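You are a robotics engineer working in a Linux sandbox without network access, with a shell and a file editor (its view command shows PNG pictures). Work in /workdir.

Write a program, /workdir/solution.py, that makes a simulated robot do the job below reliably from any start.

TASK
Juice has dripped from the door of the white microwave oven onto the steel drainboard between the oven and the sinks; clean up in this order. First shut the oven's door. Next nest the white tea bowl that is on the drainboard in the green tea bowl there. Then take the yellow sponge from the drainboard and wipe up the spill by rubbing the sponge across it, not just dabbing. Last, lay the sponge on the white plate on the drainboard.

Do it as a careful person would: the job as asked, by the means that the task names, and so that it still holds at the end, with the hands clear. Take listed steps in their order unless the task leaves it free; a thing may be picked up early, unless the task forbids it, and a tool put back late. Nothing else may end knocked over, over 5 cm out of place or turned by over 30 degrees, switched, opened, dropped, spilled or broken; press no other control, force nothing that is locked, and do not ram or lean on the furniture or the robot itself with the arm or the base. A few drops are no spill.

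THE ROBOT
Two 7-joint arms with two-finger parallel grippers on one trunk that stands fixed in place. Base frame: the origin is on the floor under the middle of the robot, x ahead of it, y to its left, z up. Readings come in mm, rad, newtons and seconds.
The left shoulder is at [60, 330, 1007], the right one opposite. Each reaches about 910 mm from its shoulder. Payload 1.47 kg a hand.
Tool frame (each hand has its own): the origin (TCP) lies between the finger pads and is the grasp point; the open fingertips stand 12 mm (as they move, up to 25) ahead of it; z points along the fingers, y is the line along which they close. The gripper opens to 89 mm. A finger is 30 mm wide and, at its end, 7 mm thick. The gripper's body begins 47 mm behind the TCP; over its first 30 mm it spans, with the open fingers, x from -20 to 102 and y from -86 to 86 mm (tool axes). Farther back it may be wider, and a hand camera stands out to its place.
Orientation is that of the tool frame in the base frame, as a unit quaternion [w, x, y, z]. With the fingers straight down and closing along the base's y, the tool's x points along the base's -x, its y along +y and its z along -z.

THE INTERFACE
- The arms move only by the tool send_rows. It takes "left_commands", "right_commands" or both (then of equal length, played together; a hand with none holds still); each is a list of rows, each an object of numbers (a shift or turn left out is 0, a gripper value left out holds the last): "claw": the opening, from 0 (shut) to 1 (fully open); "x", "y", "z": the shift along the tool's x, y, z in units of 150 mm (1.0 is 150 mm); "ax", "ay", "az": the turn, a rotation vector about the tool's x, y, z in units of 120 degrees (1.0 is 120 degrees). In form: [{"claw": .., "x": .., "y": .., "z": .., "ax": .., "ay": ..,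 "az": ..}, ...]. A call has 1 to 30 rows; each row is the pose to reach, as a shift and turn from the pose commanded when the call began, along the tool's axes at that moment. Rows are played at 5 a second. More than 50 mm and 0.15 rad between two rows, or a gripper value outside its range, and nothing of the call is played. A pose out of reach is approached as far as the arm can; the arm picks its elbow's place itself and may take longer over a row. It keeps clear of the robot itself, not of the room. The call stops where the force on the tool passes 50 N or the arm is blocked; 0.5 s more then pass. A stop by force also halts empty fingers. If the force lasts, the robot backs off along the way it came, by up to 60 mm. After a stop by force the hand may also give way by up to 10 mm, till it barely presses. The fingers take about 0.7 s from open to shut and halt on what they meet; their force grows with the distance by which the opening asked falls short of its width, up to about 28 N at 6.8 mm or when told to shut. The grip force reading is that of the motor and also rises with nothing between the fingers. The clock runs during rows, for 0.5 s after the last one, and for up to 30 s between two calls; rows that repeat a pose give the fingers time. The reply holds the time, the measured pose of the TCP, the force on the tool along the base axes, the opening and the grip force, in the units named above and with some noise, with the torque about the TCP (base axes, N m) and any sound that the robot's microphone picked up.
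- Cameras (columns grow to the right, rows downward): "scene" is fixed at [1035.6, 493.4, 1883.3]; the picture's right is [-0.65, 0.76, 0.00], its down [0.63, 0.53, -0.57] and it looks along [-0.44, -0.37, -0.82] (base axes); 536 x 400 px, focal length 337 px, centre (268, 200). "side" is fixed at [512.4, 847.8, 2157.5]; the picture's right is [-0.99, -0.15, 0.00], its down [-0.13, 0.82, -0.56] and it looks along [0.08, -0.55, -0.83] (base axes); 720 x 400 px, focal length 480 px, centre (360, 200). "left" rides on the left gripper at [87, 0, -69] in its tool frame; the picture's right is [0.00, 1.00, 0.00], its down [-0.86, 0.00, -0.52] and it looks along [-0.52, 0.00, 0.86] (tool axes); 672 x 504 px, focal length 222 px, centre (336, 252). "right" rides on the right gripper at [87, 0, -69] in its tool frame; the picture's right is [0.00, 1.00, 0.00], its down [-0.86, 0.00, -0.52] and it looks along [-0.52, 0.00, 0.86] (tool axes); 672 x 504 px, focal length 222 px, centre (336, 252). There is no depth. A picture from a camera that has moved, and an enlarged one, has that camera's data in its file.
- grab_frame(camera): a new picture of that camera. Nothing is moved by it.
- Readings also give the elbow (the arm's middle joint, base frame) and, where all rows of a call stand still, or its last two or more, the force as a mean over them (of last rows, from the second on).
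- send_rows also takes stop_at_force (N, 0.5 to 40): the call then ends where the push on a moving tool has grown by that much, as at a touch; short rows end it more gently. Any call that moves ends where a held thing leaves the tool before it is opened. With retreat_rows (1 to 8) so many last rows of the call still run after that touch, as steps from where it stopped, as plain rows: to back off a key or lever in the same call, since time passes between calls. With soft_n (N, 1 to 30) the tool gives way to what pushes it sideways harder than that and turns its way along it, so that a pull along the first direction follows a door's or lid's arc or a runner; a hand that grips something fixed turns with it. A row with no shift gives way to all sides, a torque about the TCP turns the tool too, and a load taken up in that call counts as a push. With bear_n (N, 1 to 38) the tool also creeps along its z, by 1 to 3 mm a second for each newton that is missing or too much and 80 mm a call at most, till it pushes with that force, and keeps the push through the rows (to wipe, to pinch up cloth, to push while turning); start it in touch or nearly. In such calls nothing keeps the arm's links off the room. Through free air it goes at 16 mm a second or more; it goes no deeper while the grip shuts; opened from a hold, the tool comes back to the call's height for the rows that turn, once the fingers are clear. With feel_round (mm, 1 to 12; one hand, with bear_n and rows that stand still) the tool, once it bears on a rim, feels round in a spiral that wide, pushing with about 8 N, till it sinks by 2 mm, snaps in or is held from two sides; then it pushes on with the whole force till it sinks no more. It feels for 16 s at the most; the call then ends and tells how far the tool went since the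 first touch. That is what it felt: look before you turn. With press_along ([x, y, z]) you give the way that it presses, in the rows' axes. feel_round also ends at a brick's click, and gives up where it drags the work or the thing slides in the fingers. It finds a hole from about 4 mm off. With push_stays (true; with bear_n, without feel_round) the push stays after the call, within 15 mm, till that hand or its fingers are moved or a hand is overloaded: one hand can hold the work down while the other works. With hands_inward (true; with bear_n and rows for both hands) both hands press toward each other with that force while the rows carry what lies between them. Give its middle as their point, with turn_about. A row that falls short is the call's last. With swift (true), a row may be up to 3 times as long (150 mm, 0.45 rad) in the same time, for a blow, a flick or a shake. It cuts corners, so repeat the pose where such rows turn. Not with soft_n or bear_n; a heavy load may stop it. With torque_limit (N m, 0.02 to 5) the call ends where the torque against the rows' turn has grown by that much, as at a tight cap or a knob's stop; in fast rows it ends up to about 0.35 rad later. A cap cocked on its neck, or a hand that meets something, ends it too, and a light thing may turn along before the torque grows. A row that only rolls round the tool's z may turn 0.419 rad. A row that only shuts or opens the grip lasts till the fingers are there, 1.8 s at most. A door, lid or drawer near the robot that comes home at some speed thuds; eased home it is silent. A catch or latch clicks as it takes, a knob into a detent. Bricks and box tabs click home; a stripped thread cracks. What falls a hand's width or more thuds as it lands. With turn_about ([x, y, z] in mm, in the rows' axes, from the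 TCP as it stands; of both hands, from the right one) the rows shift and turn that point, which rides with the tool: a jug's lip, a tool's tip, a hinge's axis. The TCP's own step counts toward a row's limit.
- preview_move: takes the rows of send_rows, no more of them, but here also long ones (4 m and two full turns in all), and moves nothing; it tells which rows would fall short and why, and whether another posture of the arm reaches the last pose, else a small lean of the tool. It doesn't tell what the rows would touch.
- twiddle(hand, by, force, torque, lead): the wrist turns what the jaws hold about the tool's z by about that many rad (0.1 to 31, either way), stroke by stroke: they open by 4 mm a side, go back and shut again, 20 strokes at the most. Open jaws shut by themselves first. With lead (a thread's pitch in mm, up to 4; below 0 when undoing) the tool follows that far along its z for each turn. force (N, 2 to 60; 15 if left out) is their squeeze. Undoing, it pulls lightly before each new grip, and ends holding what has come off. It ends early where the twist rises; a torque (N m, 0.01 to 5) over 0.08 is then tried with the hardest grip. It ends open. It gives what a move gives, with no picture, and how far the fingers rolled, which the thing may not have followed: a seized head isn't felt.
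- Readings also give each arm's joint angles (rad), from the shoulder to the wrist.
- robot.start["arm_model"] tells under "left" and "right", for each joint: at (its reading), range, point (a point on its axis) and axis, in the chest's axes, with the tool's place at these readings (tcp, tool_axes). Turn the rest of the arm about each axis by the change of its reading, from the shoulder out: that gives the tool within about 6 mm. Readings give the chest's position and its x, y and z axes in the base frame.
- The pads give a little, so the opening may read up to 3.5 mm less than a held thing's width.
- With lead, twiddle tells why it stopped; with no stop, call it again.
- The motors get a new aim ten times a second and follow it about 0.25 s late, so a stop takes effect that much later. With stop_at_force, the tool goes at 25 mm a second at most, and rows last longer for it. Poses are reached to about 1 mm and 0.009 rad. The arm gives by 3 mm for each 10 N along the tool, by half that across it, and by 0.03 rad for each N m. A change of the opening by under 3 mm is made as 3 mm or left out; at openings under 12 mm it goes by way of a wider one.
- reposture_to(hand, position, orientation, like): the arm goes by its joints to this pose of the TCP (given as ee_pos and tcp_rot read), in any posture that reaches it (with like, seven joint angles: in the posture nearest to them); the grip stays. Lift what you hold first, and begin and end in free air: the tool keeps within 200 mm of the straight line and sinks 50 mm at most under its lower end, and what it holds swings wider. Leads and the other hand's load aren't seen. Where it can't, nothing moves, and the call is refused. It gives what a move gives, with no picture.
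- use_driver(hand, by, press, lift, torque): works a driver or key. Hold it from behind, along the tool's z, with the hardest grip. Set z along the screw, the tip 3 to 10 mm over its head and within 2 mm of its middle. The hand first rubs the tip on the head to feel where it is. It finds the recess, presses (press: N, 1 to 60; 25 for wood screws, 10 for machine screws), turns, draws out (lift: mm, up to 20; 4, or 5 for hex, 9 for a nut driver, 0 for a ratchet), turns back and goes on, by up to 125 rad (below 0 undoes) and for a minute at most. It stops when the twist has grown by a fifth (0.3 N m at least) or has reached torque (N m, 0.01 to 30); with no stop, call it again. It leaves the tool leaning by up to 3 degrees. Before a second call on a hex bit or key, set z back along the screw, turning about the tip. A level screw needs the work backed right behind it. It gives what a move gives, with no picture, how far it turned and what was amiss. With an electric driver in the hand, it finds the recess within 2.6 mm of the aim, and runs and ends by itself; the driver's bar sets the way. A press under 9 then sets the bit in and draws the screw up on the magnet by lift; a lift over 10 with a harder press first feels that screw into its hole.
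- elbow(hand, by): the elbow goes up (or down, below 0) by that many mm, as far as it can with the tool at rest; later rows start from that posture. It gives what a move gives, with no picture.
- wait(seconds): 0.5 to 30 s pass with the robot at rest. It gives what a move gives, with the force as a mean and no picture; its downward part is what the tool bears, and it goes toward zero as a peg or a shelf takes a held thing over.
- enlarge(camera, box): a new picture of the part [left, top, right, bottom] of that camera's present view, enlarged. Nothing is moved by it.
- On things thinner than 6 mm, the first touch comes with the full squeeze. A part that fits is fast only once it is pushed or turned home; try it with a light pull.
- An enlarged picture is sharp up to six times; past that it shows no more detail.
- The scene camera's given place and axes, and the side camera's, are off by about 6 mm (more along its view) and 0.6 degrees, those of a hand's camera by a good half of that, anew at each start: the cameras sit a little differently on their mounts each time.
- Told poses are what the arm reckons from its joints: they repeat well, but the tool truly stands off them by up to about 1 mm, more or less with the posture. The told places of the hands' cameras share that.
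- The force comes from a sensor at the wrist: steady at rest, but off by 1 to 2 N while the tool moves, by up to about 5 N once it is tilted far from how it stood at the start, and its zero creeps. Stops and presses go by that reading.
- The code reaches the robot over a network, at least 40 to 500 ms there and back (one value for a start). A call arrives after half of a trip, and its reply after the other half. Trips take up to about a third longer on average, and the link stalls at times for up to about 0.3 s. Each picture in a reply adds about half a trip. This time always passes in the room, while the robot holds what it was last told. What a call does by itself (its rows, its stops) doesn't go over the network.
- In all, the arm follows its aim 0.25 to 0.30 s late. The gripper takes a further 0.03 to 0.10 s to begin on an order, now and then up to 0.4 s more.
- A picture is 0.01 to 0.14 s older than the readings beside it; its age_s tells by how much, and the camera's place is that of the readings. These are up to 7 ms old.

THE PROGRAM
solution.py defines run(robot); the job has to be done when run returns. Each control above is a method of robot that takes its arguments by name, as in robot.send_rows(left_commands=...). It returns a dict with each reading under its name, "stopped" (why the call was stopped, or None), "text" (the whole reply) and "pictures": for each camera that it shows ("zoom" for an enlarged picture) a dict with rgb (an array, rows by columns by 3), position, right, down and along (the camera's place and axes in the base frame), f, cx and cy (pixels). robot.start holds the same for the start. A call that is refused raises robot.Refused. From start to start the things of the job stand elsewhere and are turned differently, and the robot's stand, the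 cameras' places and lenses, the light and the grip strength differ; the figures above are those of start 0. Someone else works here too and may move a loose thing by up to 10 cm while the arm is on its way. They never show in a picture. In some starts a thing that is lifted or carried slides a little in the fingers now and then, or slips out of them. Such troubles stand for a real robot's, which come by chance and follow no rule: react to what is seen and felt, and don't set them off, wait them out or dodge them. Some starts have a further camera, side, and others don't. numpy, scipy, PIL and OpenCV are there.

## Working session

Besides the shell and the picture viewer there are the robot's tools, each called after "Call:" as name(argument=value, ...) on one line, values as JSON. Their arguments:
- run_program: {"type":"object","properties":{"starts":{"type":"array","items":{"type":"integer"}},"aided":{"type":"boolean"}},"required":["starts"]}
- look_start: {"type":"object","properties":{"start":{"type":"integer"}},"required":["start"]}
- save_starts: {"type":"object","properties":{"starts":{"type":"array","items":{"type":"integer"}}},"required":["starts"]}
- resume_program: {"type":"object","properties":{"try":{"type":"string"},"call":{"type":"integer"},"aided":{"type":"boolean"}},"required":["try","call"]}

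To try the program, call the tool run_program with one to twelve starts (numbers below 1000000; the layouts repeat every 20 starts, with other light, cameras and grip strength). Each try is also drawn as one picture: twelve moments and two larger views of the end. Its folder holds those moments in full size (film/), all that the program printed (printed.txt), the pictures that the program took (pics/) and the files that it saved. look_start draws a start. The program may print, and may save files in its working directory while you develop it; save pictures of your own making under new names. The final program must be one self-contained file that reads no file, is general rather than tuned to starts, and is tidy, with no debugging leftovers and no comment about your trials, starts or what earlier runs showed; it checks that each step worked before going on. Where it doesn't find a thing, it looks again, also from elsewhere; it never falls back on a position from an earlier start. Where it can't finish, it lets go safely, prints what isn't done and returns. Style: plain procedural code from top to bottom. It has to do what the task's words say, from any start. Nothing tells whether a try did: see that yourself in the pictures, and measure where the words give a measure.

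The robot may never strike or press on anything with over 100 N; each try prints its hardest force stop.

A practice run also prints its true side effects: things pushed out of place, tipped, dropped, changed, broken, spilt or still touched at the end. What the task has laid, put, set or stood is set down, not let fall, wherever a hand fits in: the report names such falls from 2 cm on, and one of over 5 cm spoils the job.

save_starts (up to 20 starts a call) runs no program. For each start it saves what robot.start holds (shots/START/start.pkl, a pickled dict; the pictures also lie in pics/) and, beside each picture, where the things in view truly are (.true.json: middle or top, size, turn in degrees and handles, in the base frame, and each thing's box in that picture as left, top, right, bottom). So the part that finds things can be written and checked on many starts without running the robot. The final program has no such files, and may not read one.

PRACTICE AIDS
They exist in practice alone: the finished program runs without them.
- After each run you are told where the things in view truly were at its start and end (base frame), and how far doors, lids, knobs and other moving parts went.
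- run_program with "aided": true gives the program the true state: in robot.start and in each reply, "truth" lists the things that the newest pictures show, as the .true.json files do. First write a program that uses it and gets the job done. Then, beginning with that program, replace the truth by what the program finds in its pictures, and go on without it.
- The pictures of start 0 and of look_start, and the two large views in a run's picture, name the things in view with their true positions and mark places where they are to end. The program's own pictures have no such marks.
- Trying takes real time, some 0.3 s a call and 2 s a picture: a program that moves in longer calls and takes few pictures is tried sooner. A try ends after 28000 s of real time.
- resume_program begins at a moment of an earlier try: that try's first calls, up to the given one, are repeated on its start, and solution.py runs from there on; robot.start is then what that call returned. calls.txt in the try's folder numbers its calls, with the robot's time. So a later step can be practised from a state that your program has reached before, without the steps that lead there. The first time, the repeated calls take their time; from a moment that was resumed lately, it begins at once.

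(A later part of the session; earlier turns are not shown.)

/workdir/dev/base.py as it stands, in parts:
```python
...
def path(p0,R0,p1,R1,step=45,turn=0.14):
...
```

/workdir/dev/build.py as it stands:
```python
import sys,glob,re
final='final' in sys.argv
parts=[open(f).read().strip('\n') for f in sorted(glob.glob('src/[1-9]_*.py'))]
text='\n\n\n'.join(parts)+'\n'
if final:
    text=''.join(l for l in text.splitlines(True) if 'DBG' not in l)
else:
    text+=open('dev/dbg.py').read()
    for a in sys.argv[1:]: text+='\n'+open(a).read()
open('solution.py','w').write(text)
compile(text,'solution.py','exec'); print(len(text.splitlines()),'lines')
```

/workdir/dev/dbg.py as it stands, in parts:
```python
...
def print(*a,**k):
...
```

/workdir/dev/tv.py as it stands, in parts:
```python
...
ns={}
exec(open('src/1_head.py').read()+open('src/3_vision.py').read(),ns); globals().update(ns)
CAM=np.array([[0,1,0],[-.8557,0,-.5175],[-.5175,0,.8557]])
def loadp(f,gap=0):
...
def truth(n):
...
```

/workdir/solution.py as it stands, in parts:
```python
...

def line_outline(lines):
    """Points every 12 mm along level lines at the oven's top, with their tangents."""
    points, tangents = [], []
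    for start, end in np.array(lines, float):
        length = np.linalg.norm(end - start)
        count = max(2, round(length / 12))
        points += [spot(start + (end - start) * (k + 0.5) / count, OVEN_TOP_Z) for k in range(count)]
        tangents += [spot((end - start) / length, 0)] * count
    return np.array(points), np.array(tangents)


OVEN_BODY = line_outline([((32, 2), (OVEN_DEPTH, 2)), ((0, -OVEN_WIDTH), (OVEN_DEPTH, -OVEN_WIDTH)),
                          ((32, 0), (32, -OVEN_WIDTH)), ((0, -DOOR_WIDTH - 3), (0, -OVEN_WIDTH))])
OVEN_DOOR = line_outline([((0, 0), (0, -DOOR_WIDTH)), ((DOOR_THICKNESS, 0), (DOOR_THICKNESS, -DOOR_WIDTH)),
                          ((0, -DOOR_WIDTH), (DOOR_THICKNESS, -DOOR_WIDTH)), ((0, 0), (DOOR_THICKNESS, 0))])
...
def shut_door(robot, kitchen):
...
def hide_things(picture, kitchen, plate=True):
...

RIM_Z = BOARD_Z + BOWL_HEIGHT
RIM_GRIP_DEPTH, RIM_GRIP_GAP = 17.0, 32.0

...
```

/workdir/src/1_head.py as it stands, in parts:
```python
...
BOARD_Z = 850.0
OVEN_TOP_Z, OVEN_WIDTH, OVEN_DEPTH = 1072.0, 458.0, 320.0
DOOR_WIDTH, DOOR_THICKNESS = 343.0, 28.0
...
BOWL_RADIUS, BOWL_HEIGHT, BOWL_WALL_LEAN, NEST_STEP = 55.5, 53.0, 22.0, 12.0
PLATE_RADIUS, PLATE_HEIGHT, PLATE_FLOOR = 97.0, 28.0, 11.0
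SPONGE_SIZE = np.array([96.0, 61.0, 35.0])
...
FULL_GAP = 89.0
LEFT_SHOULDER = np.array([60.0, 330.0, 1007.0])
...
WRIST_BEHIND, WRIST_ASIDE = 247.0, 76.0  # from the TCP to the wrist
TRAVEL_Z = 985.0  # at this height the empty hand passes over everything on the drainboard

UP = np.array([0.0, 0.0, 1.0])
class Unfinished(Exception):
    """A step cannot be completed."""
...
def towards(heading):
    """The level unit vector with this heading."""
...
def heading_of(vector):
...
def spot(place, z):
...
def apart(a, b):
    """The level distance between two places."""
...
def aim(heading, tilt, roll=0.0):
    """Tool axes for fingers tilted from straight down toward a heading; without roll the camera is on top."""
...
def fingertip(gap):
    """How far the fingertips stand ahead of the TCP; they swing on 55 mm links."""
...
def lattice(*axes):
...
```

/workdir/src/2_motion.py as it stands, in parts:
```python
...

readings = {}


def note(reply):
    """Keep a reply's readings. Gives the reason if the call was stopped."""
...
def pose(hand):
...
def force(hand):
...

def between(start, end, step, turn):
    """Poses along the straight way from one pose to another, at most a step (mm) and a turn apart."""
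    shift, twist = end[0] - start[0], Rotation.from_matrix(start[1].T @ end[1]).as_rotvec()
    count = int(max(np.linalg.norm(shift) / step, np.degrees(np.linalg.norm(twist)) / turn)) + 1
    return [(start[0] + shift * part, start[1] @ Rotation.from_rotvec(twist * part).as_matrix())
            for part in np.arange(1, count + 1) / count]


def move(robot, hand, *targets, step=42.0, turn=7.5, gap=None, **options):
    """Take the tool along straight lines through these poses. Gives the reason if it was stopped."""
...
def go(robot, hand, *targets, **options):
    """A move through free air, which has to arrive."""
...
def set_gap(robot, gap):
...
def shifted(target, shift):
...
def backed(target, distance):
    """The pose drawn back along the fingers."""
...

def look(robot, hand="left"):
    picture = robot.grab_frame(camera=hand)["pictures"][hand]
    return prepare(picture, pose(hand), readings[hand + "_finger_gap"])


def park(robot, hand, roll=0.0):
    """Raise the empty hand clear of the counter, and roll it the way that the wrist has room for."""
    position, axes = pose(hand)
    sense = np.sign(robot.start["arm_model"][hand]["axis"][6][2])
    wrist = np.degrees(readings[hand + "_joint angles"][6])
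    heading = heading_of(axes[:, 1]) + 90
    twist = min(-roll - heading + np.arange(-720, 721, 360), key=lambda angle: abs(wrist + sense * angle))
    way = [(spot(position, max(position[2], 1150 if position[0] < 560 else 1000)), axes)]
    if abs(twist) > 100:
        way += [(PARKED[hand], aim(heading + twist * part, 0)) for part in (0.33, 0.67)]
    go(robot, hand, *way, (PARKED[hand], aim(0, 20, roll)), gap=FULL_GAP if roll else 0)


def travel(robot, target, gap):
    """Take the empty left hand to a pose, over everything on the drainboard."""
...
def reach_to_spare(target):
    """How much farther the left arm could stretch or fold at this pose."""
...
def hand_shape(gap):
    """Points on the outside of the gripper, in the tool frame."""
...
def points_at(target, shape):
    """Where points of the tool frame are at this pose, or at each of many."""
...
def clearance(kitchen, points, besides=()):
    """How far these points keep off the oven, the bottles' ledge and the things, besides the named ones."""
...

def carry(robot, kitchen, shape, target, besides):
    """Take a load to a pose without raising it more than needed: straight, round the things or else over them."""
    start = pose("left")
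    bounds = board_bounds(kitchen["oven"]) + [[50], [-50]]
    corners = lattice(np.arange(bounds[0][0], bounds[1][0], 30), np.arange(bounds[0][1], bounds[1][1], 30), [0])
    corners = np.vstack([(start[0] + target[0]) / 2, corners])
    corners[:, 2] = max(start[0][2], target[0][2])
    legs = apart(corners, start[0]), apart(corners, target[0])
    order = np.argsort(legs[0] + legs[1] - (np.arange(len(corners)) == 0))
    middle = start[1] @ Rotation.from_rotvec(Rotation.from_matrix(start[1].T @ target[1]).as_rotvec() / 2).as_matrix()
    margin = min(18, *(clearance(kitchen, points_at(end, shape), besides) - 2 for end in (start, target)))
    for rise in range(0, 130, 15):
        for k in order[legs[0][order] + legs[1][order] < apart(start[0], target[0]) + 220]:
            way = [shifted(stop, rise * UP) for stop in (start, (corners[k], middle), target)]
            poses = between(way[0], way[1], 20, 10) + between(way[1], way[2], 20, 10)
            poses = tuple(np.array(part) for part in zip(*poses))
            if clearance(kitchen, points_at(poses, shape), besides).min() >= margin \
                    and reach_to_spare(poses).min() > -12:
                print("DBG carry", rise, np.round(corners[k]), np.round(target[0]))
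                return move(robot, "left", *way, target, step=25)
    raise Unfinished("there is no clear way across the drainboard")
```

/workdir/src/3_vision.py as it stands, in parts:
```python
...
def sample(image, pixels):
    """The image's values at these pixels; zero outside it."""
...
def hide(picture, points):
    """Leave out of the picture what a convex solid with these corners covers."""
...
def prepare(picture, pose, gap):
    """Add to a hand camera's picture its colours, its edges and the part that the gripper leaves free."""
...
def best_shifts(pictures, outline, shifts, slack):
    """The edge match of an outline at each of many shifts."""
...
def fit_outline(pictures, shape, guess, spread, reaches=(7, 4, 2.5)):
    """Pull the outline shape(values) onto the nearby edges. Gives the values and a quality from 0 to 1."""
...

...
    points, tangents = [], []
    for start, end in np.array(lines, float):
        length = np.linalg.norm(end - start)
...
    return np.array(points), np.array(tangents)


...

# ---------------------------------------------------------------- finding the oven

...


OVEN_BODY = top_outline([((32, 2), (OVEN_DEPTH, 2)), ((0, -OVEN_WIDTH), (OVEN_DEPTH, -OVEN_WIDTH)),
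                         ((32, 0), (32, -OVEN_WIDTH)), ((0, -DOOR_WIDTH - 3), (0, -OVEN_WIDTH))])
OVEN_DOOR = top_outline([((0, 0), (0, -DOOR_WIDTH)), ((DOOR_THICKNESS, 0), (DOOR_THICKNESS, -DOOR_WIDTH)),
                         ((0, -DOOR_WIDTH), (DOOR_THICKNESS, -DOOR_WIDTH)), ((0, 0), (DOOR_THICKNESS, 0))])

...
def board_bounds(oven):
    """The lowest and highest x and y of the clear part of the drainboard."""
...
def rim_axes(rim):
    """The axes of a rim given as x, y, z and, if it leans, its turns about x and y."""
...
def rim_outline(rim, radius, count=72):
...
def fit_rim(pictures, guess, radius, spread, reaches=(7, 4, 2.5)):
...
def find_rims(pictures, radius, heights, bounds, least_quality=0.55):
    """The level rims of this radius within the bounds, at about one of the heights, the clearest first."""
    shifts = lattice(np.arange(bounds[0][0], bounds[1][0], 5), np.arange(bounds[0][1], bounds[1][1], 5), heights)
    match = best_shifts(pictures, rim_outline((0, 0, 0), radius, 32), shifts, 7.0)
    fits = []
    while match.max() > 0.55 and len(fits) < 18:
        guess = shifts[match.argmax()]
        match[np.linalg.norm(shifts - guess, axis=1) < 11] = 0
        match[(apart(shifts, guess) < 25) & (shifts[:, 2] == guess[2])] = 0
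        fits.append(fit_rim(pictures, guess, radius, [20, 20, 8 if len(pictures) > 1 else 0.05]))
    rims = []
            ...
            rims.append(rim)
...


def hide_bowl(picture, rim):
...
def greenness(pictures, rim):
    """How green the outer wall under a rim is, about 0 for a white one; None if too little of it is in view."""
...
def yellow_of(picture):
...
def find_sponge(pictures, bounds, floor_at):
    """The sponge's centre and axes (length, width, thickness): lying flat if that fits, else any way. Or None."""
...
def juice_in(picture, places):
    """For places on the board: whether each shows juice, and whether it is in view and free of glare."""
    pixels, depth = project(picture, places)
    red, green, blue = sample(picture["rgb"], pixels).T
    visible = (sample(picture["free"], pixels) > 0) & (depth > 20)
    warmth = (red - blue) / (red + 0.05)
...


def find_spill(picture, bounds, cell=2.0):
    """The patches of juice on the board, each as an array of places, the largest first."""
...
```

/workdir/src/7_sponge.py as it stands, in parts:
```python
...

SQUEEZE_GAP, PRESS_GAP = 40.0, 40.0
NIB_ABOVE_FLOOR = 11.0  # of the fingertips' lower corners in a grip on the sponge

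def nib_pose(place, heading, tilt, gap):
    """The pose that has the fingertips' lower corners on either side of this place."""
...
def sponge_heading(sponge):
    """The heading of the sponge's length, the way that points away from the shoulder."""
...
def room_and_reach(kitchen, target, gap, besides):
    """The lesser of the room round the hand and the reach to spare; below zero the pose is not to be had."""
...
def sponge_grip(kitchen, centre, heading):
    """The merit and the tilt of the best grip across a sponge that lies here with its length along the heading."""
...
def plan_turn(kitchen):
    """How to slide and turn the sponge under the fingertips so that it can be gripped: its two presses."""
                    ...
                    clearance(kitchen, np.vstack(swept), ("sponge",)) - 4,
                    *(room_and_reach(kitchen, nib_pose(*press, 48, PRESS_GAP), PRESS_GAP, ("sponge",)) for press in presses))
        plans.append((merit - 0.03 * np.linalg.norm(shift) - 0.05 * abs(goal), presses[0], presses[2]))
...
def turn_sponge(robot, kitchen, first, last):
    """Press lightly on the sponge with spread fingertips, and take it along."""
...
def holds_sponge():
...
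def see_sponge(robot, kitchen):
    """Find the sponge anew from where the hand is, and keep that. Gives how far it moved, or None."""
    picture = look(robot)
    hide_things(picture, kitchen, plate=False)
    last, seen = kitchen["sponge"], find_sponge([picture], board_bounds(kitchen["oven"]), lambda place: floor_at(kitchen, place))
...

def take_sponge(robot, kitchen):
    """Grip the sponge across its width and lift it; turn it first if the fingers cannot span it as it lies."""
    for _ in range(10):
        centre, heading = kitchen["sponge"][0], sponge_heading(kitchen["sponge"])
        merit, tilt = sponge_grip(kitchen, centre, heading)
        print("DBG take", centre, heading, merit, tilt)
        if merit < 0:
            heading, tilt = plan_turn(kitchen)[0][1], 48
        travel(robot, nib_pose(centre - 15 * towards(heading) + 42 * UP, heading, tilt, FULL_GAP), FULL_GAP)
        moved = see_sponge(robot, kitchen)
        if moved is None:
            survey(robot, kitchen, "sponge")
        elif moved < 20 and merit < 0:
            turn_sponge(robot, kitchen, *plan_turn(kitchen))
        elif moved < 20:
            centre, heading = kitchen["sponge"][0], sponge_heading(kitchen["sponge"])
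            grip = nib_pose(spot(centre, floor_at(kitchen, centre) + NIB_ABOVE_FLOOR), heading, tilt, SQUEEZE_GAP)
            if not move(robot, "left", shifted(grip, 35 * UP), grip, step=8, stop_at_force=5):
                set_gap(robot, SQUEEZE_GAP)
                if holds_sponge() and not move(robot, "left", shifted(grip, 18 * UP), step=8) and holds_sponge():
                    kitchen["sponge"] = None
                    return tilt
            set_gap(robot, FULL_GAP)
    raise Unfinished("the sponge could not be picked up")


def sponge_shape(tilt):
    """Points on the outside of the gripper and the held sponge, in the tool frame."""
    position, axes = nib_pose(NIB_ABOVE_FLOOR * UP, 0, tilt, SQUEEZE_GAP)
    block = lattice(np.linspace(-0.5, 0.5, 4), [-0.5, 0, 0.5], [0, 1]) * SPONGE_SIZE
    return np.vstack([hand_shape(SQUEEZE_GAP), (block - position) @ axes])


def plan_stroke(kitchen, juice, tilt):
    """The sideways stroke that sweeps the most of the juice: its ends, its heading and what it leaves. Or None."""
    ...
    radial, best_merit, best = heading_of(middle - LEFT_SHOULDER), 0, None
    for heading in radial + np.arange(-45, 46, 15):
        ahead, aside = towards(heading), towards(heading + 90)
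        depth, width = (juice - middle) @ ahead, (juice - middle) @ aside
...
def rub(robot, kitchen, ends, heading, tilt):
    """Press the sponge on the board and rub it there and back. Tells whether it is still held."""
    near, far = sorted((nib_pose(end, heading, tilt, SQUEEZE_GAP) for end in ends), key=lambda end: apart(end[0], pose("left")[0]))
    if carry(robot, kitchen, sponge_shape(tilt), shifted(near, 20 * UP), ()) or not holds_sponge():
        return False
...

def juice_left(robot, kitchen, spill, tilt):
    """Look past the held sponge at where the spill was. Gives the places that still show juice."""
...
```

View /workdir/dev/m1.png

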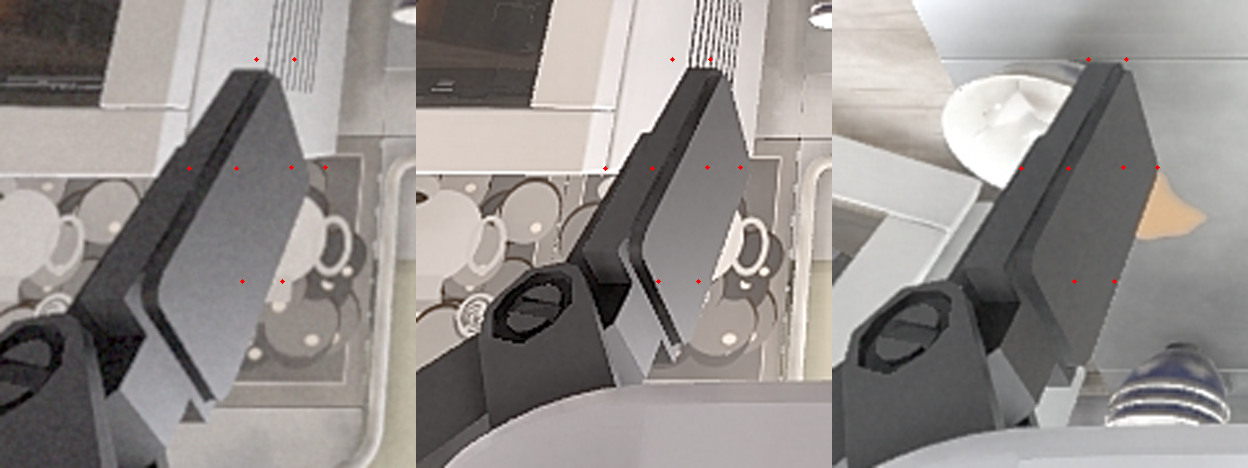

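```bash
cd /workdir; cat > src/3b.tmp <<'E'
def finger_outline(shift):
    """The edges of the fully open fingers as the hand camera sees them, in the tool frame."""
    half, tip = FULL_GAP / 2, fingertip(FULL_GAP)
    lines = [((-15, half, tip - 3), (-15, half, tip - 33)), ((-12, half, tip), (12, half, tip)),
             ((15, half + 1, tip), (15, half + 6, tip)), ((15, half + 7, tip - 2), (15, half + 7.5, tip - 13))]
    points, tangents = line_outline(np.vstack([lines, np.multiply(lines, [1, -1, 1])]), 1.5)
    return points + shift, tangents


def camera_offset(views):
    """How far a hand camera sits off its told place, in the tool frame, from pictures of the open fingers."""
    pictures = [dict(picture, position=(picture["position"] - position) @ axes, free=np.ones_like(picture["free"]),
                     **{key: picture[key] @ axes for key in ("right", "down", "along")})
                for picture, (position, axes) in views]
    shifts = lattice(*[np.arange(-15, 15.1, 1.5)] * 3)
    match = best_shifts(pictures, finger_outline(0), shifts, 1.8)
    fits = [fit_outline(pictures, finger_outline, shifts[k], [5, 5, 5], (1.5, 1)) for k in np.argsort(-match)[:5]]
    shift, quality = max(fits, key=lambda fit: fit[1])
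    print("DBG camera", np.round(-shift, 1), round(quality, 2), round(match.max(), 2))
    return -shift if quality > 0.6 else np.zeros(3)
E
python3 - <<'E'
v=open('/workdir/src/3_vision.py').read()
old=v[v.index("def line_outline(lines):"):v.index("OVEN_BODY =")]
v=v.replace(old,'''def top_outline(lines):
    return line_outline([(spot(start, OVEN_TOP_Z), spot(end, OVEN_TOP_Z)) for start, end in lines], 12)


''')
v=v.replace("OVEN_BODY = line_outline([((32","OVEN_BODY = top_outline([((32").replace("OVEN_DOOR = line_outline(","OVEN_DOOR = top_outline(")
v=v.replace("                          ((32, 0), (32","                         ((32, 0), (32").replace("                          ((0, -DOOR_WIDTH), (DOOR","                         ((0, -DOOR_WIDTH), (DOOR")
new='''def line_outline(lines, spacing):
    """Points along straight lines, with their tangents."""
    points, tangents = [], []
    for start, end in np.array(lines, float):
        length = np.linalg.norm(end - start)
        count = max(2, round(length / spacing))
        points += [start + (end - start) * (k + 0.5) / count for k in range(count)]
        tangents += [(end - start) / length] * count
    return np.array(points), np.array(tangents)


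'''+open('/workdir/src/3b.tmp').read()+'\n\n'
v=v.replace("# ---------------------------------------------------------------- finding the oven",new+"# ---------------------------------------------------------------- finding the oven")
open('/workdir/src/3_vision.py','w').write(v)
E
rm src/3b.tmp
cat > dev/t.py <<'E'
import sys; sys.path.insert(0,'dev')
from tv import *
import io,contextlib
def ps(c):
    C=np.array([c['right'],c['down'],c['along']]); R=C.T@CAM; return c['position']-R@np.array([87,0,-69.]),R
def quiet(f,*a):
    b=io.StringIO()
    with contextlib.redirect_stdout(b): r=f(*a)
    return r,b.getvalue().strip()
E=[]
for n in range(20):
    for h in ('left','right'):
        p=loadp(f'shots/{n}/pics/000_{h}.png',89); e,s=quiet(camera_offset,[(p,ps(p))]); E.append([*e,float(s.split()[-2])])
E=np.array(E); print('mean',E.mean(0),'std',E.std(0),'q',np.sort(E[:,3]).round(2)[:8].tolist())
for d in sorted(glob.glob('runs/00[89]_start*')+glob.glob('runs/011_start4[278]')):
    n=int(d.split('start')[1]); fs=[f for f in sorted(glob.glob(d+'/pics/*left.png'))]
    st,low,a,b=[loadp(f,g) for f,g in zip(fs,(89,89,0,0))]; T=truth(n)
    e1,s1=quiet(camera_offset,[(st,ps(st))]); e2,s2=quiet(camera_offset,[(low,ps(low))]); e,s=quiet(camera_offset,[(st,ps(st)),(low,ps(low))])
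    tb=[np.array(x['centre'])+[0,0,26] for x in T['tea bowl'] if 860<x['centre'][2]<880 and x['centre'][0]<950]
    out=[]
    for k in (0,1):
        P=[dict(p,position=p['position']+k*ps(p)[1]@e) for p in (a,b)]
        out.append([ (fit_rim(P,t,BOWL_RADIUS,[20,20,20],(12,7,4,2.5))[0]-t).round().astype(int).tolist() for t in tb])
    print(n,e1,e2,s[10:],'before',out[0],'after',out[1])
E
python3 dev/t.py
```

```text
mean [0.1 0.1 0.9 1. ] std [2.9 2.2 3.  0. ] q [0.88, 0.9, 0.92, 0.93, 0.93, 0.94, 0.94, 0.94]
23 [ 0.1 -0.7  1.1] [ 0.4 -0.7  0.8]  [ 0.3 -0.8  0.9] 0.97 0.85 before [[-3, 5, 6], [-4, -1, 6]] after [[-2, 6, 6], [-3, 0, 5]]
36 [-1.7 -1.6 -0.7] [-1.4 -1.8 -1. ]  [-1.6 -1.7 -0.9] 0.95 0.93 before [[2, 2, 0], [-2, 0, 4]] after [[1, 4, 0], [-3, 2, 3]]
21 [-4.9 -1.2 -0.3] [-4.8 -1.2 -0.3]  [-4.8 -1.2 -0.2] 0.94 0.93 before [[5, 0, 3], [3, 1, 4]] after [[1, 1, 0], [0, 2, 0]]
22 [0.2 2.4 5.2] [0.5 2.3 5.2]  [0.2 2.4 5.2] 0.91 0.85 before [[-6, 2, 4], [-6, -1, 3]] after [[-2, 0, 1], [-3, -3, 0]]
25 [-0.6 -2.  -1.1] [-0.4 -2.1 -1.4]  [-0.5 -2.  -1.3] 0.94 0.88 before [[1, -4, -1], [-1, -3, 1]] after [[0, -2, 0], [-2, -1, 1]]
26 [-0.5 -2.4  1. ] [-0.4 -2.4  0.7]  [-0.5 -2.4  0.8] 0.95 0.89 before [[0, -2, 1], [-2, -3, 3]] after [[1, 0, 0], [-1, -1, 2]]
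27 [-4.   0.8  3.8] [-4.   0.8  3.5]  [-4.   0.8  3.7] 0.96 0.9 before [[1, 2, 2], [-2, 3, 6]] after [[0, 1, -2], [-3, 2, 1]]
29 [-0.2  2.   2.3] [-0.3  2.   2.1]  [-0.3  2.   2.2] 0.96 0.89 before [[0, 2, 1], [-2, 2, 3]] after [[1, 0, 0], [0, 0, 2]]
31 [-2.1  0.3  1.3] [-1.9  0.2  1.2]  [-2.   0.3  1.2] 0.93 0.94 before [[0, 3, 1], [-2, 2, 2]] after [[0, 4, -1], [-3, 2, 0]]
38 [ 2.8 -2.9 -0.9] [ 3.1 -2.9 -1.2]  [ 2.9 -2.8 -1. ] 0.91 0.9 before [[-2, 0, -1], [-3, -3, -1]] after [[0, 3, 1], [-1, 0, 1]]
42 [-4.6 -0.6  7.7] [-4.6 -0.4  7.2]  [-4.7 -0.5  7.5] 0.97 0.91 before [[-4, 2, 10], [-4, -1, 10]] after [[-2, 4, 3], [-4, -1, 3]]
47 [ 5.9  0.2 -4.8] [ 6.   0.1 -4.8]  [ 5.9  0.1 -4.8] 0.93 0.94 before [[-2, 1, -7], [-8, 1, -5]] after [[-1, 1, -1], [-6, 1, 1]]
48 [-3.1  0.9  0.3] [-3.   0.9  0.2]  [-3.1  0.9  0.3] 0.96 0.87 before [[1, 1, 3], [-1, 1, 3]] after [[-1, 0, 1], [-3, 1, 1]]
```

```bash
cd /workdir; grep -h "DBG true\|DBG nested\|DBG inside" runs/011_start4[1456]/log.txt | cut -c1-110; python3 - <<'E'
v=open('src/3_vision.py').read()
old=v[v.index("def camera_offset(views):"):v.index("# ---------------------------------------------------------------- finding the oven")]
v=v.replace(old,'''def camera_offset(picture, position, axes):
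    """How far a hand camera sits off its told place, in the tool frame, from a picture of the open fingers."""
    pictures = [dict(picture, position=(picture["position"] - position) @ axes, free=np.ones_like(picture["free"]),
                     **{key: picture[key] @ axes for key in ("right", "down", "along")})]
    shifts = lattice(*[np.arange(-15, 15.1, 1.5)] * 3)
    match = best_shifts(pictures, finger_outline(0), shifts, 1.8)
    fits = [fit_outline(pictures, finger_outline, shifts[k], [5, 5, 5], (1.5, 1)) for k in np.argsort(-match)[:5]]
    shift, quality = max(fits, key=lambda fit: fit[1])
    print("DBG camera", np.round(-shift, 1), round(quality, 2), round(match.max(), 2))
    return -shift if quality > 0.7 else None


''')
v=v.replace("8 if len(pictures) > 1 else 0.05]","8 if len(pictures) > 1 else 0.3]")
open('src/3_vision.py','w').write(v)

m=open('src/2_motion.py').read()
m=m.replace("readings = {}\n","readings = {}\ncamera_offsets = {}\n")
old=m[m.index("def look(robot"):m.index("def park(")]
m=m.replace(old,'''def look(robot, hand="left"):
    picture = robot.grab_frame(camera=hand)["pictures"][hand]
    offset = pose(hand)[1] @ camera_offsets.get(hand, np.zeros(3))
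    return prepare(dict(picture, position=picture["position"] + offset), pose(hand), readings[hand + "_finger_gap"])


def calibrate(robot, hand):
    """Open the fingers and measure on them how the hand's camera sits; against another background if need be."""
    for rise in (0, 40, 40):
        go(robot, hand, *[shifted(pose(hand), rise * UP)] * 3, gap=FULL_GAP)
        offset = camera_offset(look(robot, hand), *pose(hand))
        if offset is not None:
            camera_offsets[hand] = offset
            return


''')
old=m[m.index("def carry("):]
m=m.replace(old,'''def carry(robot, kitchen, shape, target):
    """Take a load to a pose without raising it more than needed: straight, round the things or else over them."""
    start = pose("left")
    low, high = board_bounds(kitchen["oven"]) + [[50], [-50]]
    straight = between(start, target, 1e6, 1e6, least=2)[0]
    corners = np.vstack([straight[0], lattice(np.arange(low[0], high[0], 30), np.arange(low[1], high[1], 30), [0])])
    corners[:, 2] = max(start[0][2], target[0][2])
    detours = apart(corners, start[0]) + apart(corners, target[0]) - apart(start[0], target[0])
    ends = [(end[0], clearance(kitchen, points_at(end, shape)) - 2) for end in (start, target)]
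    for rise in range(0, 130, 15):
        for corner in corners[np.argsort(detours)[:(detours < 220).sum()]]:
            way = [shifted(stop, rise * UP) for stop in (start, (corner, straight[1]), target)]
            poses = tuple(map(np.array, zip(*between(way[0], way[1], 20, 10), *between(way[1], way[2], 20, 10))))
            needed = np.minimum(*(room + 0.15 * apart(poses[0], place) for place, room in ends)).clip(max=18)
            if (clearance(kitchen, points_at(poses, shape)) >= needed).all() and reach_to_spare(poses).min() > -15:
                print("DBG carry", rise, np.round(corner), np.round(target[0]))
                return move(robot, "left", *way, target, step=25)
    return "no clear way"
''')
m=m.replace("def between(start, end, step, turn):","def between(start, end, step, turn, least=1):").replace("/ turn)) + 1\n","/ turn)) + least\n")
open('src/2_motion.py','w').write(m)
E
cat > src/5_survey.py <<'E'
# ---------------------------------------------------------------- looking over the drainboard

def look_low(robot, kitchen):
    """A picture with the camera under the fingers, low enough to show the bowls' outer colours."""
    y = board_bounds(kitchen["oven"])[:, 1].mean() - 110
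    park(robot, "left", roll=180)
    above = np.array([400, y, 1120]), aim(0, 20, 180)
    go(robot, "left", above, (np.array([430, y, 1050]), aim(0, 42, 180)))
    picture = look(robot)
    go(robot, "left", above)
    park(robot, "left")
    return picture


def sort_bowls(kitchen, rims, pictures):
    """Tell the green bowl and the single white one from the other bowls."""
    levels = [(rim[2] - RIM_Z) / NEST_STEP for rim in rims]
    shades = [greenness(pictures, rim) or 0.0 for rim in rims]
    print("DBG shades", np.round(shades, 2).tolist())
    last = kitchen["last green"]
    if last is None:
        greens = [k for k in range(len(rims)) if shades[k] > 0.05 and levels[k] < 1]
    else:
        greens = [k for k, rim in enumerate(rims) if apart(rim, last) < (110 if levels[k] < 1.5 else 30)]
    green = max(greens, key=lambda k: shades[k], default=None)
    nested = green is not None and levels[green] > 0.6 and last is not None
    whites = [k for k in range(len(rims)) if k != green and levels[k] < 1 and shades[k] < 0.05 and not nested]
    white = whites[0] if whites else None
    kitchen["green"], kitchen["white"] = (None if k is None else rims[k] for k in (green, white))
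    kitchen["others"] = [rim for k, rim in enumerate(rims) if k not in (green, white)]
    kitchen["last green"], kitchen["nested"] = (last if green is None else rims[green]), nested


def hide_bowls(picture, kitchen):
    for rim in (kitchen["white"], kitchen["green"], *kitchen["others"]):
        if rim is not None:
            hide_bowl(picture, rim)


def hide_sponge(picture):
    """Leave out the sponge, and its reflection in the steel."""
    yellow = ndimage.binary_opening(yellow_of(picture), iterations=2)
    picture["free"][ndimage.binary_dilation(yellow, iterations=7)] = 0


def floor_at(kitchen, place):
    on_plate = kitchen["plate"] is not None and apart(place, kitchen["plate"]) < 45
    return BOARD_Z + (PLATE_FLOOR if on_plate else 0)


def see_juice(kitchen, pictures):
    """Keep where the spill is or was, and what is left of it. Tells which of those places were in view."""
    for picture in pictures:
        hide_bowls(picture, kitchen)
        hide_sponge(picture)
        if kitchen["plate"] is not None:
            hide(picture, rim_outline(kitchen["plate"], PLATE_RADIUS + 6)[0])
    bounds = board_bounds(kitchen["oven"])
    if kitchen["spill"] is None:
        patches = [patch for picture in pictures for patch in find_spill(picture, bounds) if len(patch) > 150]
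        if not patches:
            return 0.0
        patch = max(patches, key=len)
        kitchen["spill"] = np.clip([patch.min(0)[:2] - 25, patch.max(0)[:2] + 25], *bounds)
    places = cells(kitchen["spill"]).reshape(-1, 3)
    kitchen["juice"] = np.vstack([places[:0], *(patch for picture in pictures for patch in find_spill(picture, kitchen["spill"]))])
    seen = np.any([juice_in(picture, places)[1] for picture in pictures], axis=0).mean()
    print("DBG juice", len(kitchen["juice"]), round(seen, 2), kitchen["spill"].tolist())
    return seen


def survey(robot, kitchen, *wanted):
    """Find the things with the empty left hand, from further viewpoints while a wanted one is missing."""
    bounds = board_bounds(kitchen["oven"])
    middle = bounds[:, 1].mean()
    low = [look_low(robot, kitchen)] if kitchen["last green"] is None else []
    for pair in SURVEY_VIEWS:
        pictures = []
        for x, aside, z, heading, tilt in pair:
            travel(robot, (np.array([x, middle + aside, z]), aim(heading, tilt)), gap=0)
            pictures.append(look(robot))
        plates = find_rims(pictures, PLATE_RADIUS, [BOARD_Z + PLATE_HEIGHT], bounds)
        kitchen["plate"] = next((rim for rim in plates if abs(rim[2] - BOARD_Z - PLATE_HEIGHT) < 12), None)
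        rims = find_rims(pictures, BOWL_RADIUS, RIM_Z + NEST_STEP * np.arange(3), bounds + [[-20], [20]], 0.6)
        sort_bowls(kitchen, [rim for rim in rims if rim[2] > RIM_Z - 8], low + pictures)
        for picture in pictures:
            hide_bowls(picture, kitchen)
        kitchen["sponge"] = find_sponge(pictures, bounds, lambda place: floor_at(kitchen, place))
        see_juice(kitchen, pictures)
        missing = [name for name in wanted if kitchen[name] is None]
        print("DBG survey", missing, kitchen["nested"])
        if not missing:
            return
    raise Unfinished("not found: " + ", ".join(missing))


def see_rim(picture, kitchen, name):
    """Find a bowl or the plate anew within a hand's breadth of its last place. Gives how far it moved, or None."""
    radius, height = (PLATE_RADIUS, BOARD_Z + PLATE_HEIGHT) if name == "plate" else (BOWL_RADIUS, RIM_Z)
    last = kitchen[name]
    taken = kitchen["others"] + [kitchen[other] for other in ("white", "green", "plate") if other != name]
    for reach, least_quality in ((12, 0.55), (125, 0.65)):
        rims = find_rims([picture], radius, [height], last[:2] + [[-reach], [reach]], least_quality)
        rims = [rim for rim in rims if all(other is None or apart(rim, other) > 70 for other in taken)]
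        if rims:
            kitchen[name] = spot(rims[0], height)
            return apart(rims[0], last)
    print("DBG not seen", name)
    return None
E
cat > src/6_nest.py <<'E'
# ---------------------------------------------------------------- step 2: the bowls

def rim_grip(rim, heading, roll):
    """The pose that pinches a bowl's near wall, with the camera at the side."""
    axes = aim(heading, BOWL_WALL_LEAN, roll)
    return rim - (BOWL_RADIUS - 1.5) * towards(heading) + (RIM_GRIP_DEPTH - fingertip(0)) * axes[:, 2], axes


def best_rim_grip(kitchen, rim, rolls, besides):
    """The heading and roll with the most room and reach for a grip on a rim at this place."""
    def merit(choice):
        target = rim_grip(rim, *choice)
        room = clearance(kitchen, points_at(target, hand_shape(RIM_GRIP_GAP)), besides)
        return min(room, 25) + min(reach_to_spare(target), 15) - 0.1 * abs(choice[0] - radial) + 0.02 * choice[1]

    radial = heading_of(rim - LEFT_SHOULDER)
    return max(lattice(radial + np.arange(-60, 61, 10), rolls), key=merit)


def holds_bowl():
    return 2.0 < readings["left_finger_gap"] < 12.0


def take_bowl(robot, kitchen, rolls):
    """Pinch the white bowl's wall and lift it a little. Gives the hand's roll, or None if it is not held."""
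    for _ in range(4):
        kitchen["white"] = spot(kitchen["white"], RIM_Z)
        heading, roll = best_rim_grip(kitchen, kitchen["white"], rolls, ("white",))
        travel(robot, backed(rim_grip(kitchen["white"], heading, roll), 70), RIM_GRIP_GAP)
        first = see_rim(look(robot), kitchen, "white")
        if first is not None and first > 15:
            continue
        go(robot, "left", backed(rim_grip(kitchen["white"], heading, roll), RIM_GRIP_DEPTH + 12), step=15)
        moved = see_rim(look(robot), kitchen, "white")
        if moved is None:
            return None
        if moved < 8:
            grip = rim_grip(kitchen["white"], heading, roll)
            if move(robot, "left", backed(grip, RIM_GRIP_DEPTH + 6), grip, step=6, stop_at_force=4):
                return None
            set_gap(robot, 0)
            if holds_bowl():
                move(robot, "left", shifted(grip, (CARRY_RISE + 3) * UP), step=8)
            kitchen["white"] = None
            return roll if holds_bowl() else None
    return None


def held_rim(picture):
    """The held bowl's rim: its middle and its axis in the tool frame, or None if it is not seen."""
    position, axes = pose("left")
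    nominal = rim_grip(np.zeros(3), 0, 90 * np.sign(-axes[2, 1]))
    middle, upright = -nominal[0] @ nominal[1], UP @ nominal[1]
    pads, fits = (fingertip(0) - 8) * UP, []
    for swing, slide in lattice([0, -12, 12], [0, 7]):
        turn = Rotation.from_euler("y", swing, degrees=True)
        place = position + axes @ (pads + turn.apply(middle - pads) + slide * UP)
        lean = np.degrees(np.cross(UP, axes @ turn.apply(upright))[:2])
        fits.append(fit_rim([picture], [*place, *lean], BOWL_RADIUS, [5, 5, 5, 5, 5]))
    rim, quality = max(fits, key=lambda fit: fit[1])
    print("DBG held", np.round(rim, 1), round(quality, 2), "off", axes.T @ (rim[:3] - position) - middle, readings["left_finger_gap"])
    if quality < 0.55 or not holds_bowl():
        return None
    hide_bowl(picture, rim)
    return (rim[:3] - position) @ axes, rim_axes(rim)[:, 2] @ axes


def rim_pose(held, place, heading, roll):
    """The pose that has the held rim level at this place."""
    axes = aim(heading, BOWL_WALL_LEAN, roll)
    axes = Rotation.from_rotvec(np.cross(axes @ held[1], UP)).as_matrix() @ axes
    return place - axes @ held[0], axes


def bowl_shape(held):
    """Points on the outside of the gripper and the held bowl, in the tool frame."""
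    across = np.cross(held[1], [1, 0, 0])
    ring = towards(np.arange(0, 360, 30.0)) @ np.array([np.cross(across, held[1]), across, held[1]])
    profile = ((BOWL_RADIUS, 0), (46, 25), (24, BOWL_HEIGHT))
    return np.vstack([hand_shape(0), *(held[0] + radius * ring - drop * held[1] for radius, drop in profile)])


def beside_green(kitchen, held, roll):
    """A pose with the held bowl over clear steel next to the green one, which the camera sees past it."""
    here, shape = points_at(pose("left"), held[0][None])[0], bowl_shape(held)
    radial, choices = heading_of(kitchen["green"] - LEFT_SHOULDER), []
    low, high = board_bounds(kitchen["oven"]) + [[40], [-40]]
    for bearing, turn in lattice(np.arange(-90, 91, 10), np.arange(-45, 46, 15)):
        place = spot(kitchen["green"] - 142 * towards(radial + bearing), RIM_Z + CARRY_RISE)
        target = rim_pose(held, place, radial + turn, roll)
        hidden = max(0, abs((bearing - turn) * np.sign(roll) + 15) - 40)
        off_board = np.abs(place[:2] - np.clip(place[:2], low, high)).max()
        merit = min(clearance(kitchen, points_at(target, shape), ("plate",)), 22) + min(reach_to_spare(target), 10)
        on_plate = 0 if kitchen["plate"] is None else max(0, PLATE_RADIUS + 65 - apart(place, kitchen["plate"]))
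        choices.append((merit - hidden - off_board - on_plate - 0.04 * apart(place, here) - 0.05 * abs(turn), target))
    return max(choices, key=lambda choice: choice[0])[1]


def set_bowl_in(robot, kitchen, roll):
    """Bring the held bowl over the green one and lower it in; if that is not seen, stand it on the board again."""
    held = held_rim(look(robot))
    for _ in range(4):
        if held is None:
            break
        beside = beside_green(kitchen, held, roll)
        if carry(robot, kitchen, bowl_shape(held), beside):
            break
        picture = look(robot)
        held = held_rim(picture)
        moved = see_rim(picture, kitchen, "green")
        if held is None or moved is None:
            break
        if moved > 20:
            continue
        heading = best_rim_grip(kitchen, kitchen["green"] + 30 * UP, [roll], ("green",))[0]
        over = rim_pose(held, kitchen["green"] + (BOWL_HEIGHT + 11) * UP, heading, roll)
        raised = spot(beside[0], over[0][2]), beside[1]
        move(robot, "left", raised, over, step=25)
        if not holds_bowl():
            return
        picture = look(robot)
        held = held_rim(picture) or held
        moved = see_rim(picture, kitchen, "green")
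        if moved is not None and moved < 20:
            inside = rim_pose(held, kitchen["green"] + NEST_STEP * UP, heading, roll)
            lowest = points_at(inside, lattice([-15, 15], [-9, 9], [fingertip(0)]))[:, 2].min()
            inside = shifted(inside, max(RIM_Z + 1.5 - lowest, 0) * UP)
            move(robot, "left", (spot(inside[0], over[0][2]), inside[1]), inside, step=5, stop_at_force=2.5)
            print("DBG inside", pose("left")[0], inside[0], force("left"))
            return
        move(robot, "left", raised, step=25)
    if holds_bowl():
        lower(robot, RIM_Z)


def lower(robot, z):
    """Lower what the left hand holds till it stands, with the TCP going down to this height at most."""
    position, axes = pose("left")
    move(robot, "left", (spot(position, z), axes), step=4, stop_at_force=2.5)


def release_bowl(robot):
    """Open the fingers a little and draw them out along the wall."""
    set_gap(robot, max(17, readings["left_finger_gap"]))
    go(robot, "left", backed(pose("left"), 24), step=6)
    go(robot, "left", backed(pose("left"), 45), step=20)


def nest_bowls(robot, kitchen):
    survey(robot, kitchen, "white", "green")
    for rolls in ((90, -90), (90, -90), (-90,), (90,), (90, -90), (-90,)):
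        roll = take_bowl(robot, kitchen, rolls)
        if roll is not None:
            set_bowl_in(robot, kitchen, roll)
            kitchen["last green"] = kitchen["green"]
        release_bowl(robot)
        print("DBG true", [(t["centre"], t["tilt"]) for t in readings.get("truth", []) if t["name"] == "tea bowl" and t["centre"][0] < 950])
        survey(robot, kitchen, "green")
        if kitchen["nested"]:
            return
        if kitchen["white"] is None:
            survey(robot, kitchen, "white", "green")
    raise Unfinished("the white bowl could not be set in the green one")
E
python3 - <<'E'
import re
h=open('src/1_head.py').read()
h=h.replace('''TRAVEL_Z = 985.0  # at this height the empty hand passes over everything on the drainboard
''','''
# Choices of the method.
TRAVEL_Z = 985.0  # at this height the empty hand passes over everything on the drainboard
CARRY_RISE = 16.0
RIM_GRIP_DEPTH, RIM_GRIP_GAP = 16.0, 32.0
SQUEEZE_GAP = 40.0
PRESS_GAP, PRESS_TILT = 40.0, 48.0
NIB_ABOVE_FLOOR = 11.0  # of the fingertips' lower corners in a grip on the sponge
SURVEY_VIEWS = (((450, -80, 1100, 0, 55), (530, 90, 1180, 0, 38)),  # pairs of x, y from the board's middle, z, heading, tilt
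                ((520, -150, 1190, 10, 38), (630, 20, 1150, 0, 30)),
                ((470, 170, 1120, -15, 52), (590, -60, 1230, 0, 35)))
''')
h=h.replace("PLATE_RADIUS, PLATE_HEIGHT","RIM_Z = BOARD_Z + BOWL_HEIGHT\nPLATE_RADIUS, PLATE_HEIGHT")
open('src/1_head.py','w').write(h)
v=open('src/3_vision.py').read()
old=v[v.index("def find_spill("):]
v=v.replace(old,'''def cells(bounds):
    """A grid of places on the board, 2 mm apart."""
    xs, ys = (np.arange(low, high, 2.0) for low, high in zip(*bounds))
    return lattice(xs, ys, [BOARD_Z]).reshape(len(xs), len(ys), 3)


def find_spill(picture, bounds):
    """The patches of juice within the bounds, each as an array of places."""
    places = cells(bounds)
    labels, count = ndimage.label(juice_in(picture, places)[0])
    return [places[labels == label] for label in range(1, count + 1) if (labels == label).sum() >= 3]
''').replace('red, green, blue = sample(picture["rgb"], pixels).T\n    visible','red, green, blue = np.moveaxis(sample(picture["rgb"], pixels), -1, 0)\n    visible')
open('src/3_vision.py','w').write(v)

s=open('src/7_sponge.py').read()
s=s.replace(s[s.index("SQUEEZE_GAP, PRESS_GAP ="):s.index("def nib_pose")],"")
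s=s.replace("48, PRESS_GAP","PRESS_TILT, PRESS_GAP")
s=s.replace('''    go(robot, "left", nib_pose(first[0] + 8 * UP, first[1], PRESS_TILT, PRESS_GAP), gap=PRESS_GAP, step=15)
    move(robot, "left", nib_pose(first[0] - 8 * UP, first[1], PRESS_TILT, PRESS_GAP), step=3, stop_at_force=6)
    end = nib_pose(last[0], last[1], PRESS_TILT, PRESS_GAP)
''','''    start, end = (nib_pose(*press, PRESS_TILT, PRESS_GAP) for press in (first, last))
    go(robot, "left", (spot(start[0], pose("left")[0][2]), start[1]), shifted(start, 22 * UP), gap=PRESS_GAP, step=20)
    move(robot, "left", shifted(start, -8 * UP), step=3, stop_at_force=6)
''')
s=s.replace("hide_things(picture, kitchen, plate=False)","hide_bowls(picture, kitchen)")
old=s[s.index("def take_sponge("):s.index("def sponge_shape(")]
s=s.replace(old,'''def take_sponge(robot, kitchen):
    """Grip the sponge across its width and lift it; turn it first if need be. Gives the hand's tilt, or None."""
    for _ in range(6):
        centre, heading = kitchen["sponge"][0], sponge_heading(kitchen["sponge"])
        merit, tilt = sponge_grip(kitchen, centre, heading)
        print("DBG take", centre, heading, merit, tilt)
        if merit < 0:
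            heading, tilt = plan_turn(kitchen)[0][1], PRESS_TILT
        for back, z in ((65 if merit < 0 else 20, RIM_Z + 32), (110, RIM_Z + 110)):
            travel(robot, nib_pose(spot(centre - back * towards(heading), z), heading, tilt, FULL_GAP), FULL_GAP)
            moved = see_sponge(robot, kitchen)
            if moved is not None:
                break
        else:
            return None
        if moved < 20 and merit < 0:
            turn_sponge(robot, kitchen, *plan_turn(kitchen))
        elif moved < 20:
            centre, heading = kitchen["sponge"][0], sponge_heading(kitchen["sponge"])
            grip = nib_pose(spot(centre, floor_at(kitchen, centre) + NIB_ABOVE_FLOOR), heading, tilt, SQUEEZE_GAP)
            go(robot, "left", (spot(grip[0], pose("left")[0][2]), grip[1]), shifted(grip, 50 * UP), step=20)
            if move(robot, "left", grip, step=8, stop_at_force=5):
                return None
            set_gap(robot, SQUEEZE_GAP)
            if holds_sponge():
                move(robot, "left", shifted(grip, CARRY_RISE * UP), step=8)
            kitchen["sponge"] = None
            return tilt if holds_sponge() else None
    return None


''')
s=s.replace("for heading in radial + np.arange(-45, 46, 15):\n        ahead","for heading in radial + np.arange(-30, 31, 15):\n        ahead")
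s=s.replace("shifted(near, 20 * UP), ())","shifted(near, 20 * UP))")
old=s[s.index("def juice_left("):]
s=s.replace(old,'''def check_juice(robot, kitchen, tilt):
    """Look past the held sponge at where the spill was, from more than one side if glare hides some of it."""
    middle, shape = spot(kitchen["spill"].mean(0), BOARD_Z + NIB_ABOVE_FLOOR), sponge_shape(tilt)
    radial, pictures = heading_of(middle - LEFT_SHOULDER), []
    for rise, turn in lattice([CARRY_RISE + 10, 85], [0, -25, 25]):
        target = nib_pose(middle - 150 * towards(radial + turn) + rise * UP, radial + turn, tilt, SQUEEZE_GAP)
        if clearance(kitchen, points_at(target, shape)) > 12 and reach_to_spare(target) > 0:
            if carry(robot, kitchen, shape, target) and not holds_sponge():
                return
            pictures.append(look(robot))
            if see_juice(kitchen, pictures) > 0.95:
                return


def wipe(robot, kitchen, tilt):
    """Rub the held sponge across the juice till none shows. Tells whether the sponge is still held."""
    for _ in range(4):
        juice = kitchen["juice"]
        for _ in range(5):
            stroke = plan_stroke(kitchen, juice, tilt) if len(juice) else None
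            if stroke is None:
                break
            ends, heading, juice = stroke
            if not rub(robot, kitchen, ends, heading, tilt):
                return False
        check_juice(robot, kitchen, tilt)
        if not holds_sponge() or not len(kitchen["juice"]):
            break
    return holds_sponge()


def plate_pose(kitchen, tilt):
    """The pose that has the held sponge lying in the middle of the plate, with room to open the fingers."""
    def merit(heading):
        room = room_and_reach(kitchen, nib_pose(place, heading, tilt, SQUEEZE_GAP), FULL_GAP, ("plate",))
        return min(room, 20) - 0.1 * abs(heading - radial)

    place = spot(kitchen["plate"], BOARD_Z + PLATE_FLOOR + NIB_ABOVE_FLOOR)
    radial = heading_of(place - LEFT_SHOULDER)
    return nib_pose(place, max(radial + np.arange(-45, 46, 15), key=merit), tilt, SQUEEZE_GAP)


def lay_sponge(robot, kitchen, tilt):
    """Bring the held sponge over the plate, wherever that is seen now, and lower it till it lies."""
    for _ in range(4):
        laid = plate_pose(kitchen, tilt)
        for back, rise in ((30, 0), (130, 90)):
            over = shifted(laid, (PLATE_HEIGHT - PLATE_FLOOR + CARRY_RISE + rise) * UP - back * spot(laid[1][:, 2], 0))
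            if carry(robot, kitchen, sponge_shape(tilt), over) and not holds_sponge():
                return
            picture = look(robot)
            hide_sponge(picture)
            moved = see_rim(picture, kitchen, "plate")
            if moved is not None:
                break
        if moved is None or moved < 20:
            break
    laid = plate_pose(kitchen, tilt)
    if not carry(robot, kitchen, sponge_shape(tilt), shifted(laid, (PLATE_HEIGHT - PLATE_FLOOR + CARRY_RISE) * UP)):
        lower(robot, laid[0][2] - 7)
        print("DBG laid", pose("left")[0] - laid[0], force("left"))


def release_sponge(robot):
    set_gap(robot, max(80, readings["left_finger_gap"]))
    go(robot, "left", shifted(pose("left"), 45 * UP), step=15)


def sponge_on_plate(kitchen):
    if kitchen["sponge"] is None or kitchen["plate"] is None:
        return False
    return apart(kitchen["sponge"][0], kitchen["plate"]) < 30


def wipe_and_lay(robot, kitchen):
    if any(kitchen[name] is None for name in ("sponge", "plate", "spill")):
        survey(robot, kitchen, "sponge", "plate", "spill")
    for _ in range(8):
        tilt = take_sponge(robot, kitchen)
        if tilt is not None and wipe(robot, kitchen, tilt):
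            lay_sponge(robot, kitchen, tilt)
        release_sponge(robot)
        survey(robot, kitchen, "sponge", "plate")
        if sponge_on_plate(kitchen) and not len(kitchen["juice"]):
            return
    raise Unfinished("the sponge could not be brought to the juice and then to the plate")
''')
open('src/7_sponge.py','w').write(s)
E
cat > src/8_run.py <<'E'
# ---------------------------------------------------------------- the job

def run(robot):
    note(robot.start)
    kitchen = dict.fromkeys(("oven", "white", "green", "last green", "plate", "sponge", "spill", "juice"))
    kitchen.update(others=[], nested=False)
    try:
        calibrate(robot, "right")
        calibrate(robot, "left")
        shut_door(robot, kitchen)
        nest_bowls(robot, kitchen)
        wipe_and_lay(robot, kitchen)
        park(robot, "left")
    except Unfinished as reason:
        print("Not done:", reason)
E
python3 - <<'E'
import numpy as np
ns={}; exec(open('/workdir/src/1_head.py').read(),ns); print(ns['aim'](0,22,90))
E
python3 dev/build.py; python3 -m pyflakes solution.py 2>/dev/null | head
```

```text
  80.0 DBG inside [830.8 198.5 930.5] [830.3 199.  930.4] [ 0.1 -0.3 -1. ]
  84.7 DBG nested (array([885.8, 189.9, 910.2,  -0.5,  -3.8]), 0.806073318878052)
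  84.7 DBG nested (array([885.7, 190.1, 916.4,   0.4,   3.1]), 0.9500404090157653)
  84.7 DBG true [([884.0, 190.0, 890.0], 4), ([886.0, 190.0, 877.0], 0), ([960.0, 0.0, 901.0], 0), ([960.0, 0.
  76.9 DBG inside [775.3 173.8 930.1] [775.1 173.2 931.1] [-0.7 -0.4 -2.7]
  81.5 DBG nested (array([831.3, 157.6, 905.9,  -7.1,  -5. ]), 0.6661682843904859)
  81.5 DBG nested (array([828.6, 157.8, 920. ,   3.2,   2.7]), 0.9571658488566016)
  81.5 DBG true [([828.0, 161.0, 892.0], 4), ([830.0, 160.0, 877.0], 0), ([960.0, 0.0, 901.0], 0), ([960.0, 0.
  92.5 DBG inside [774.  126.3 930.6] [773.9 125.5 931. ] [-0.5 -0.2 -1.3]
  97.6 DBG nested (array([829.1, 107.6, 908.7,  -0.3,  -3.1]), 0.773343580373509)
  97.6 DBG nested (array([829.5, 107.6, 914.4,   1.1,   3.9]), 0.9706042199149064)
  97.6 DBG true [([827.0, 110.0, 891.0], 5), ([830.0, 110.0, 877.0], 0), ([960.0, -50.0, 901.0], 0), ([960.0, 
  90.3 DBG inside [751.7 300.1 930.6] [751.4 299.5 930.9] [-0.2 -0.1 -0.9]
  95.0 DBG nested (array([807. , 292.6, 909.4,  -8.5,  -3.8]), 0.6381053719948998)
  95.0 DBG nested (array([803.9, 292.2, 919.2,   2.4,  -2.2]), 0.8448471776249991)
  95.0 DBG true [([806.0, 297.0, 892.0], 3), ([807.0, 297.0, 877.0], 0), ([960.0, 50.0, 901.0], 0), ([960.0, 5
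[[ 2.05876173e-16 -9.27183855e-01  3.74606593e-01]
 [-1.00000000e+00 -2.22044605e-16  0.00000000e+00]
 [ 8.31793730e-17 -3.74606593e-01 -9.27183855e-01]]
1236 lines
```

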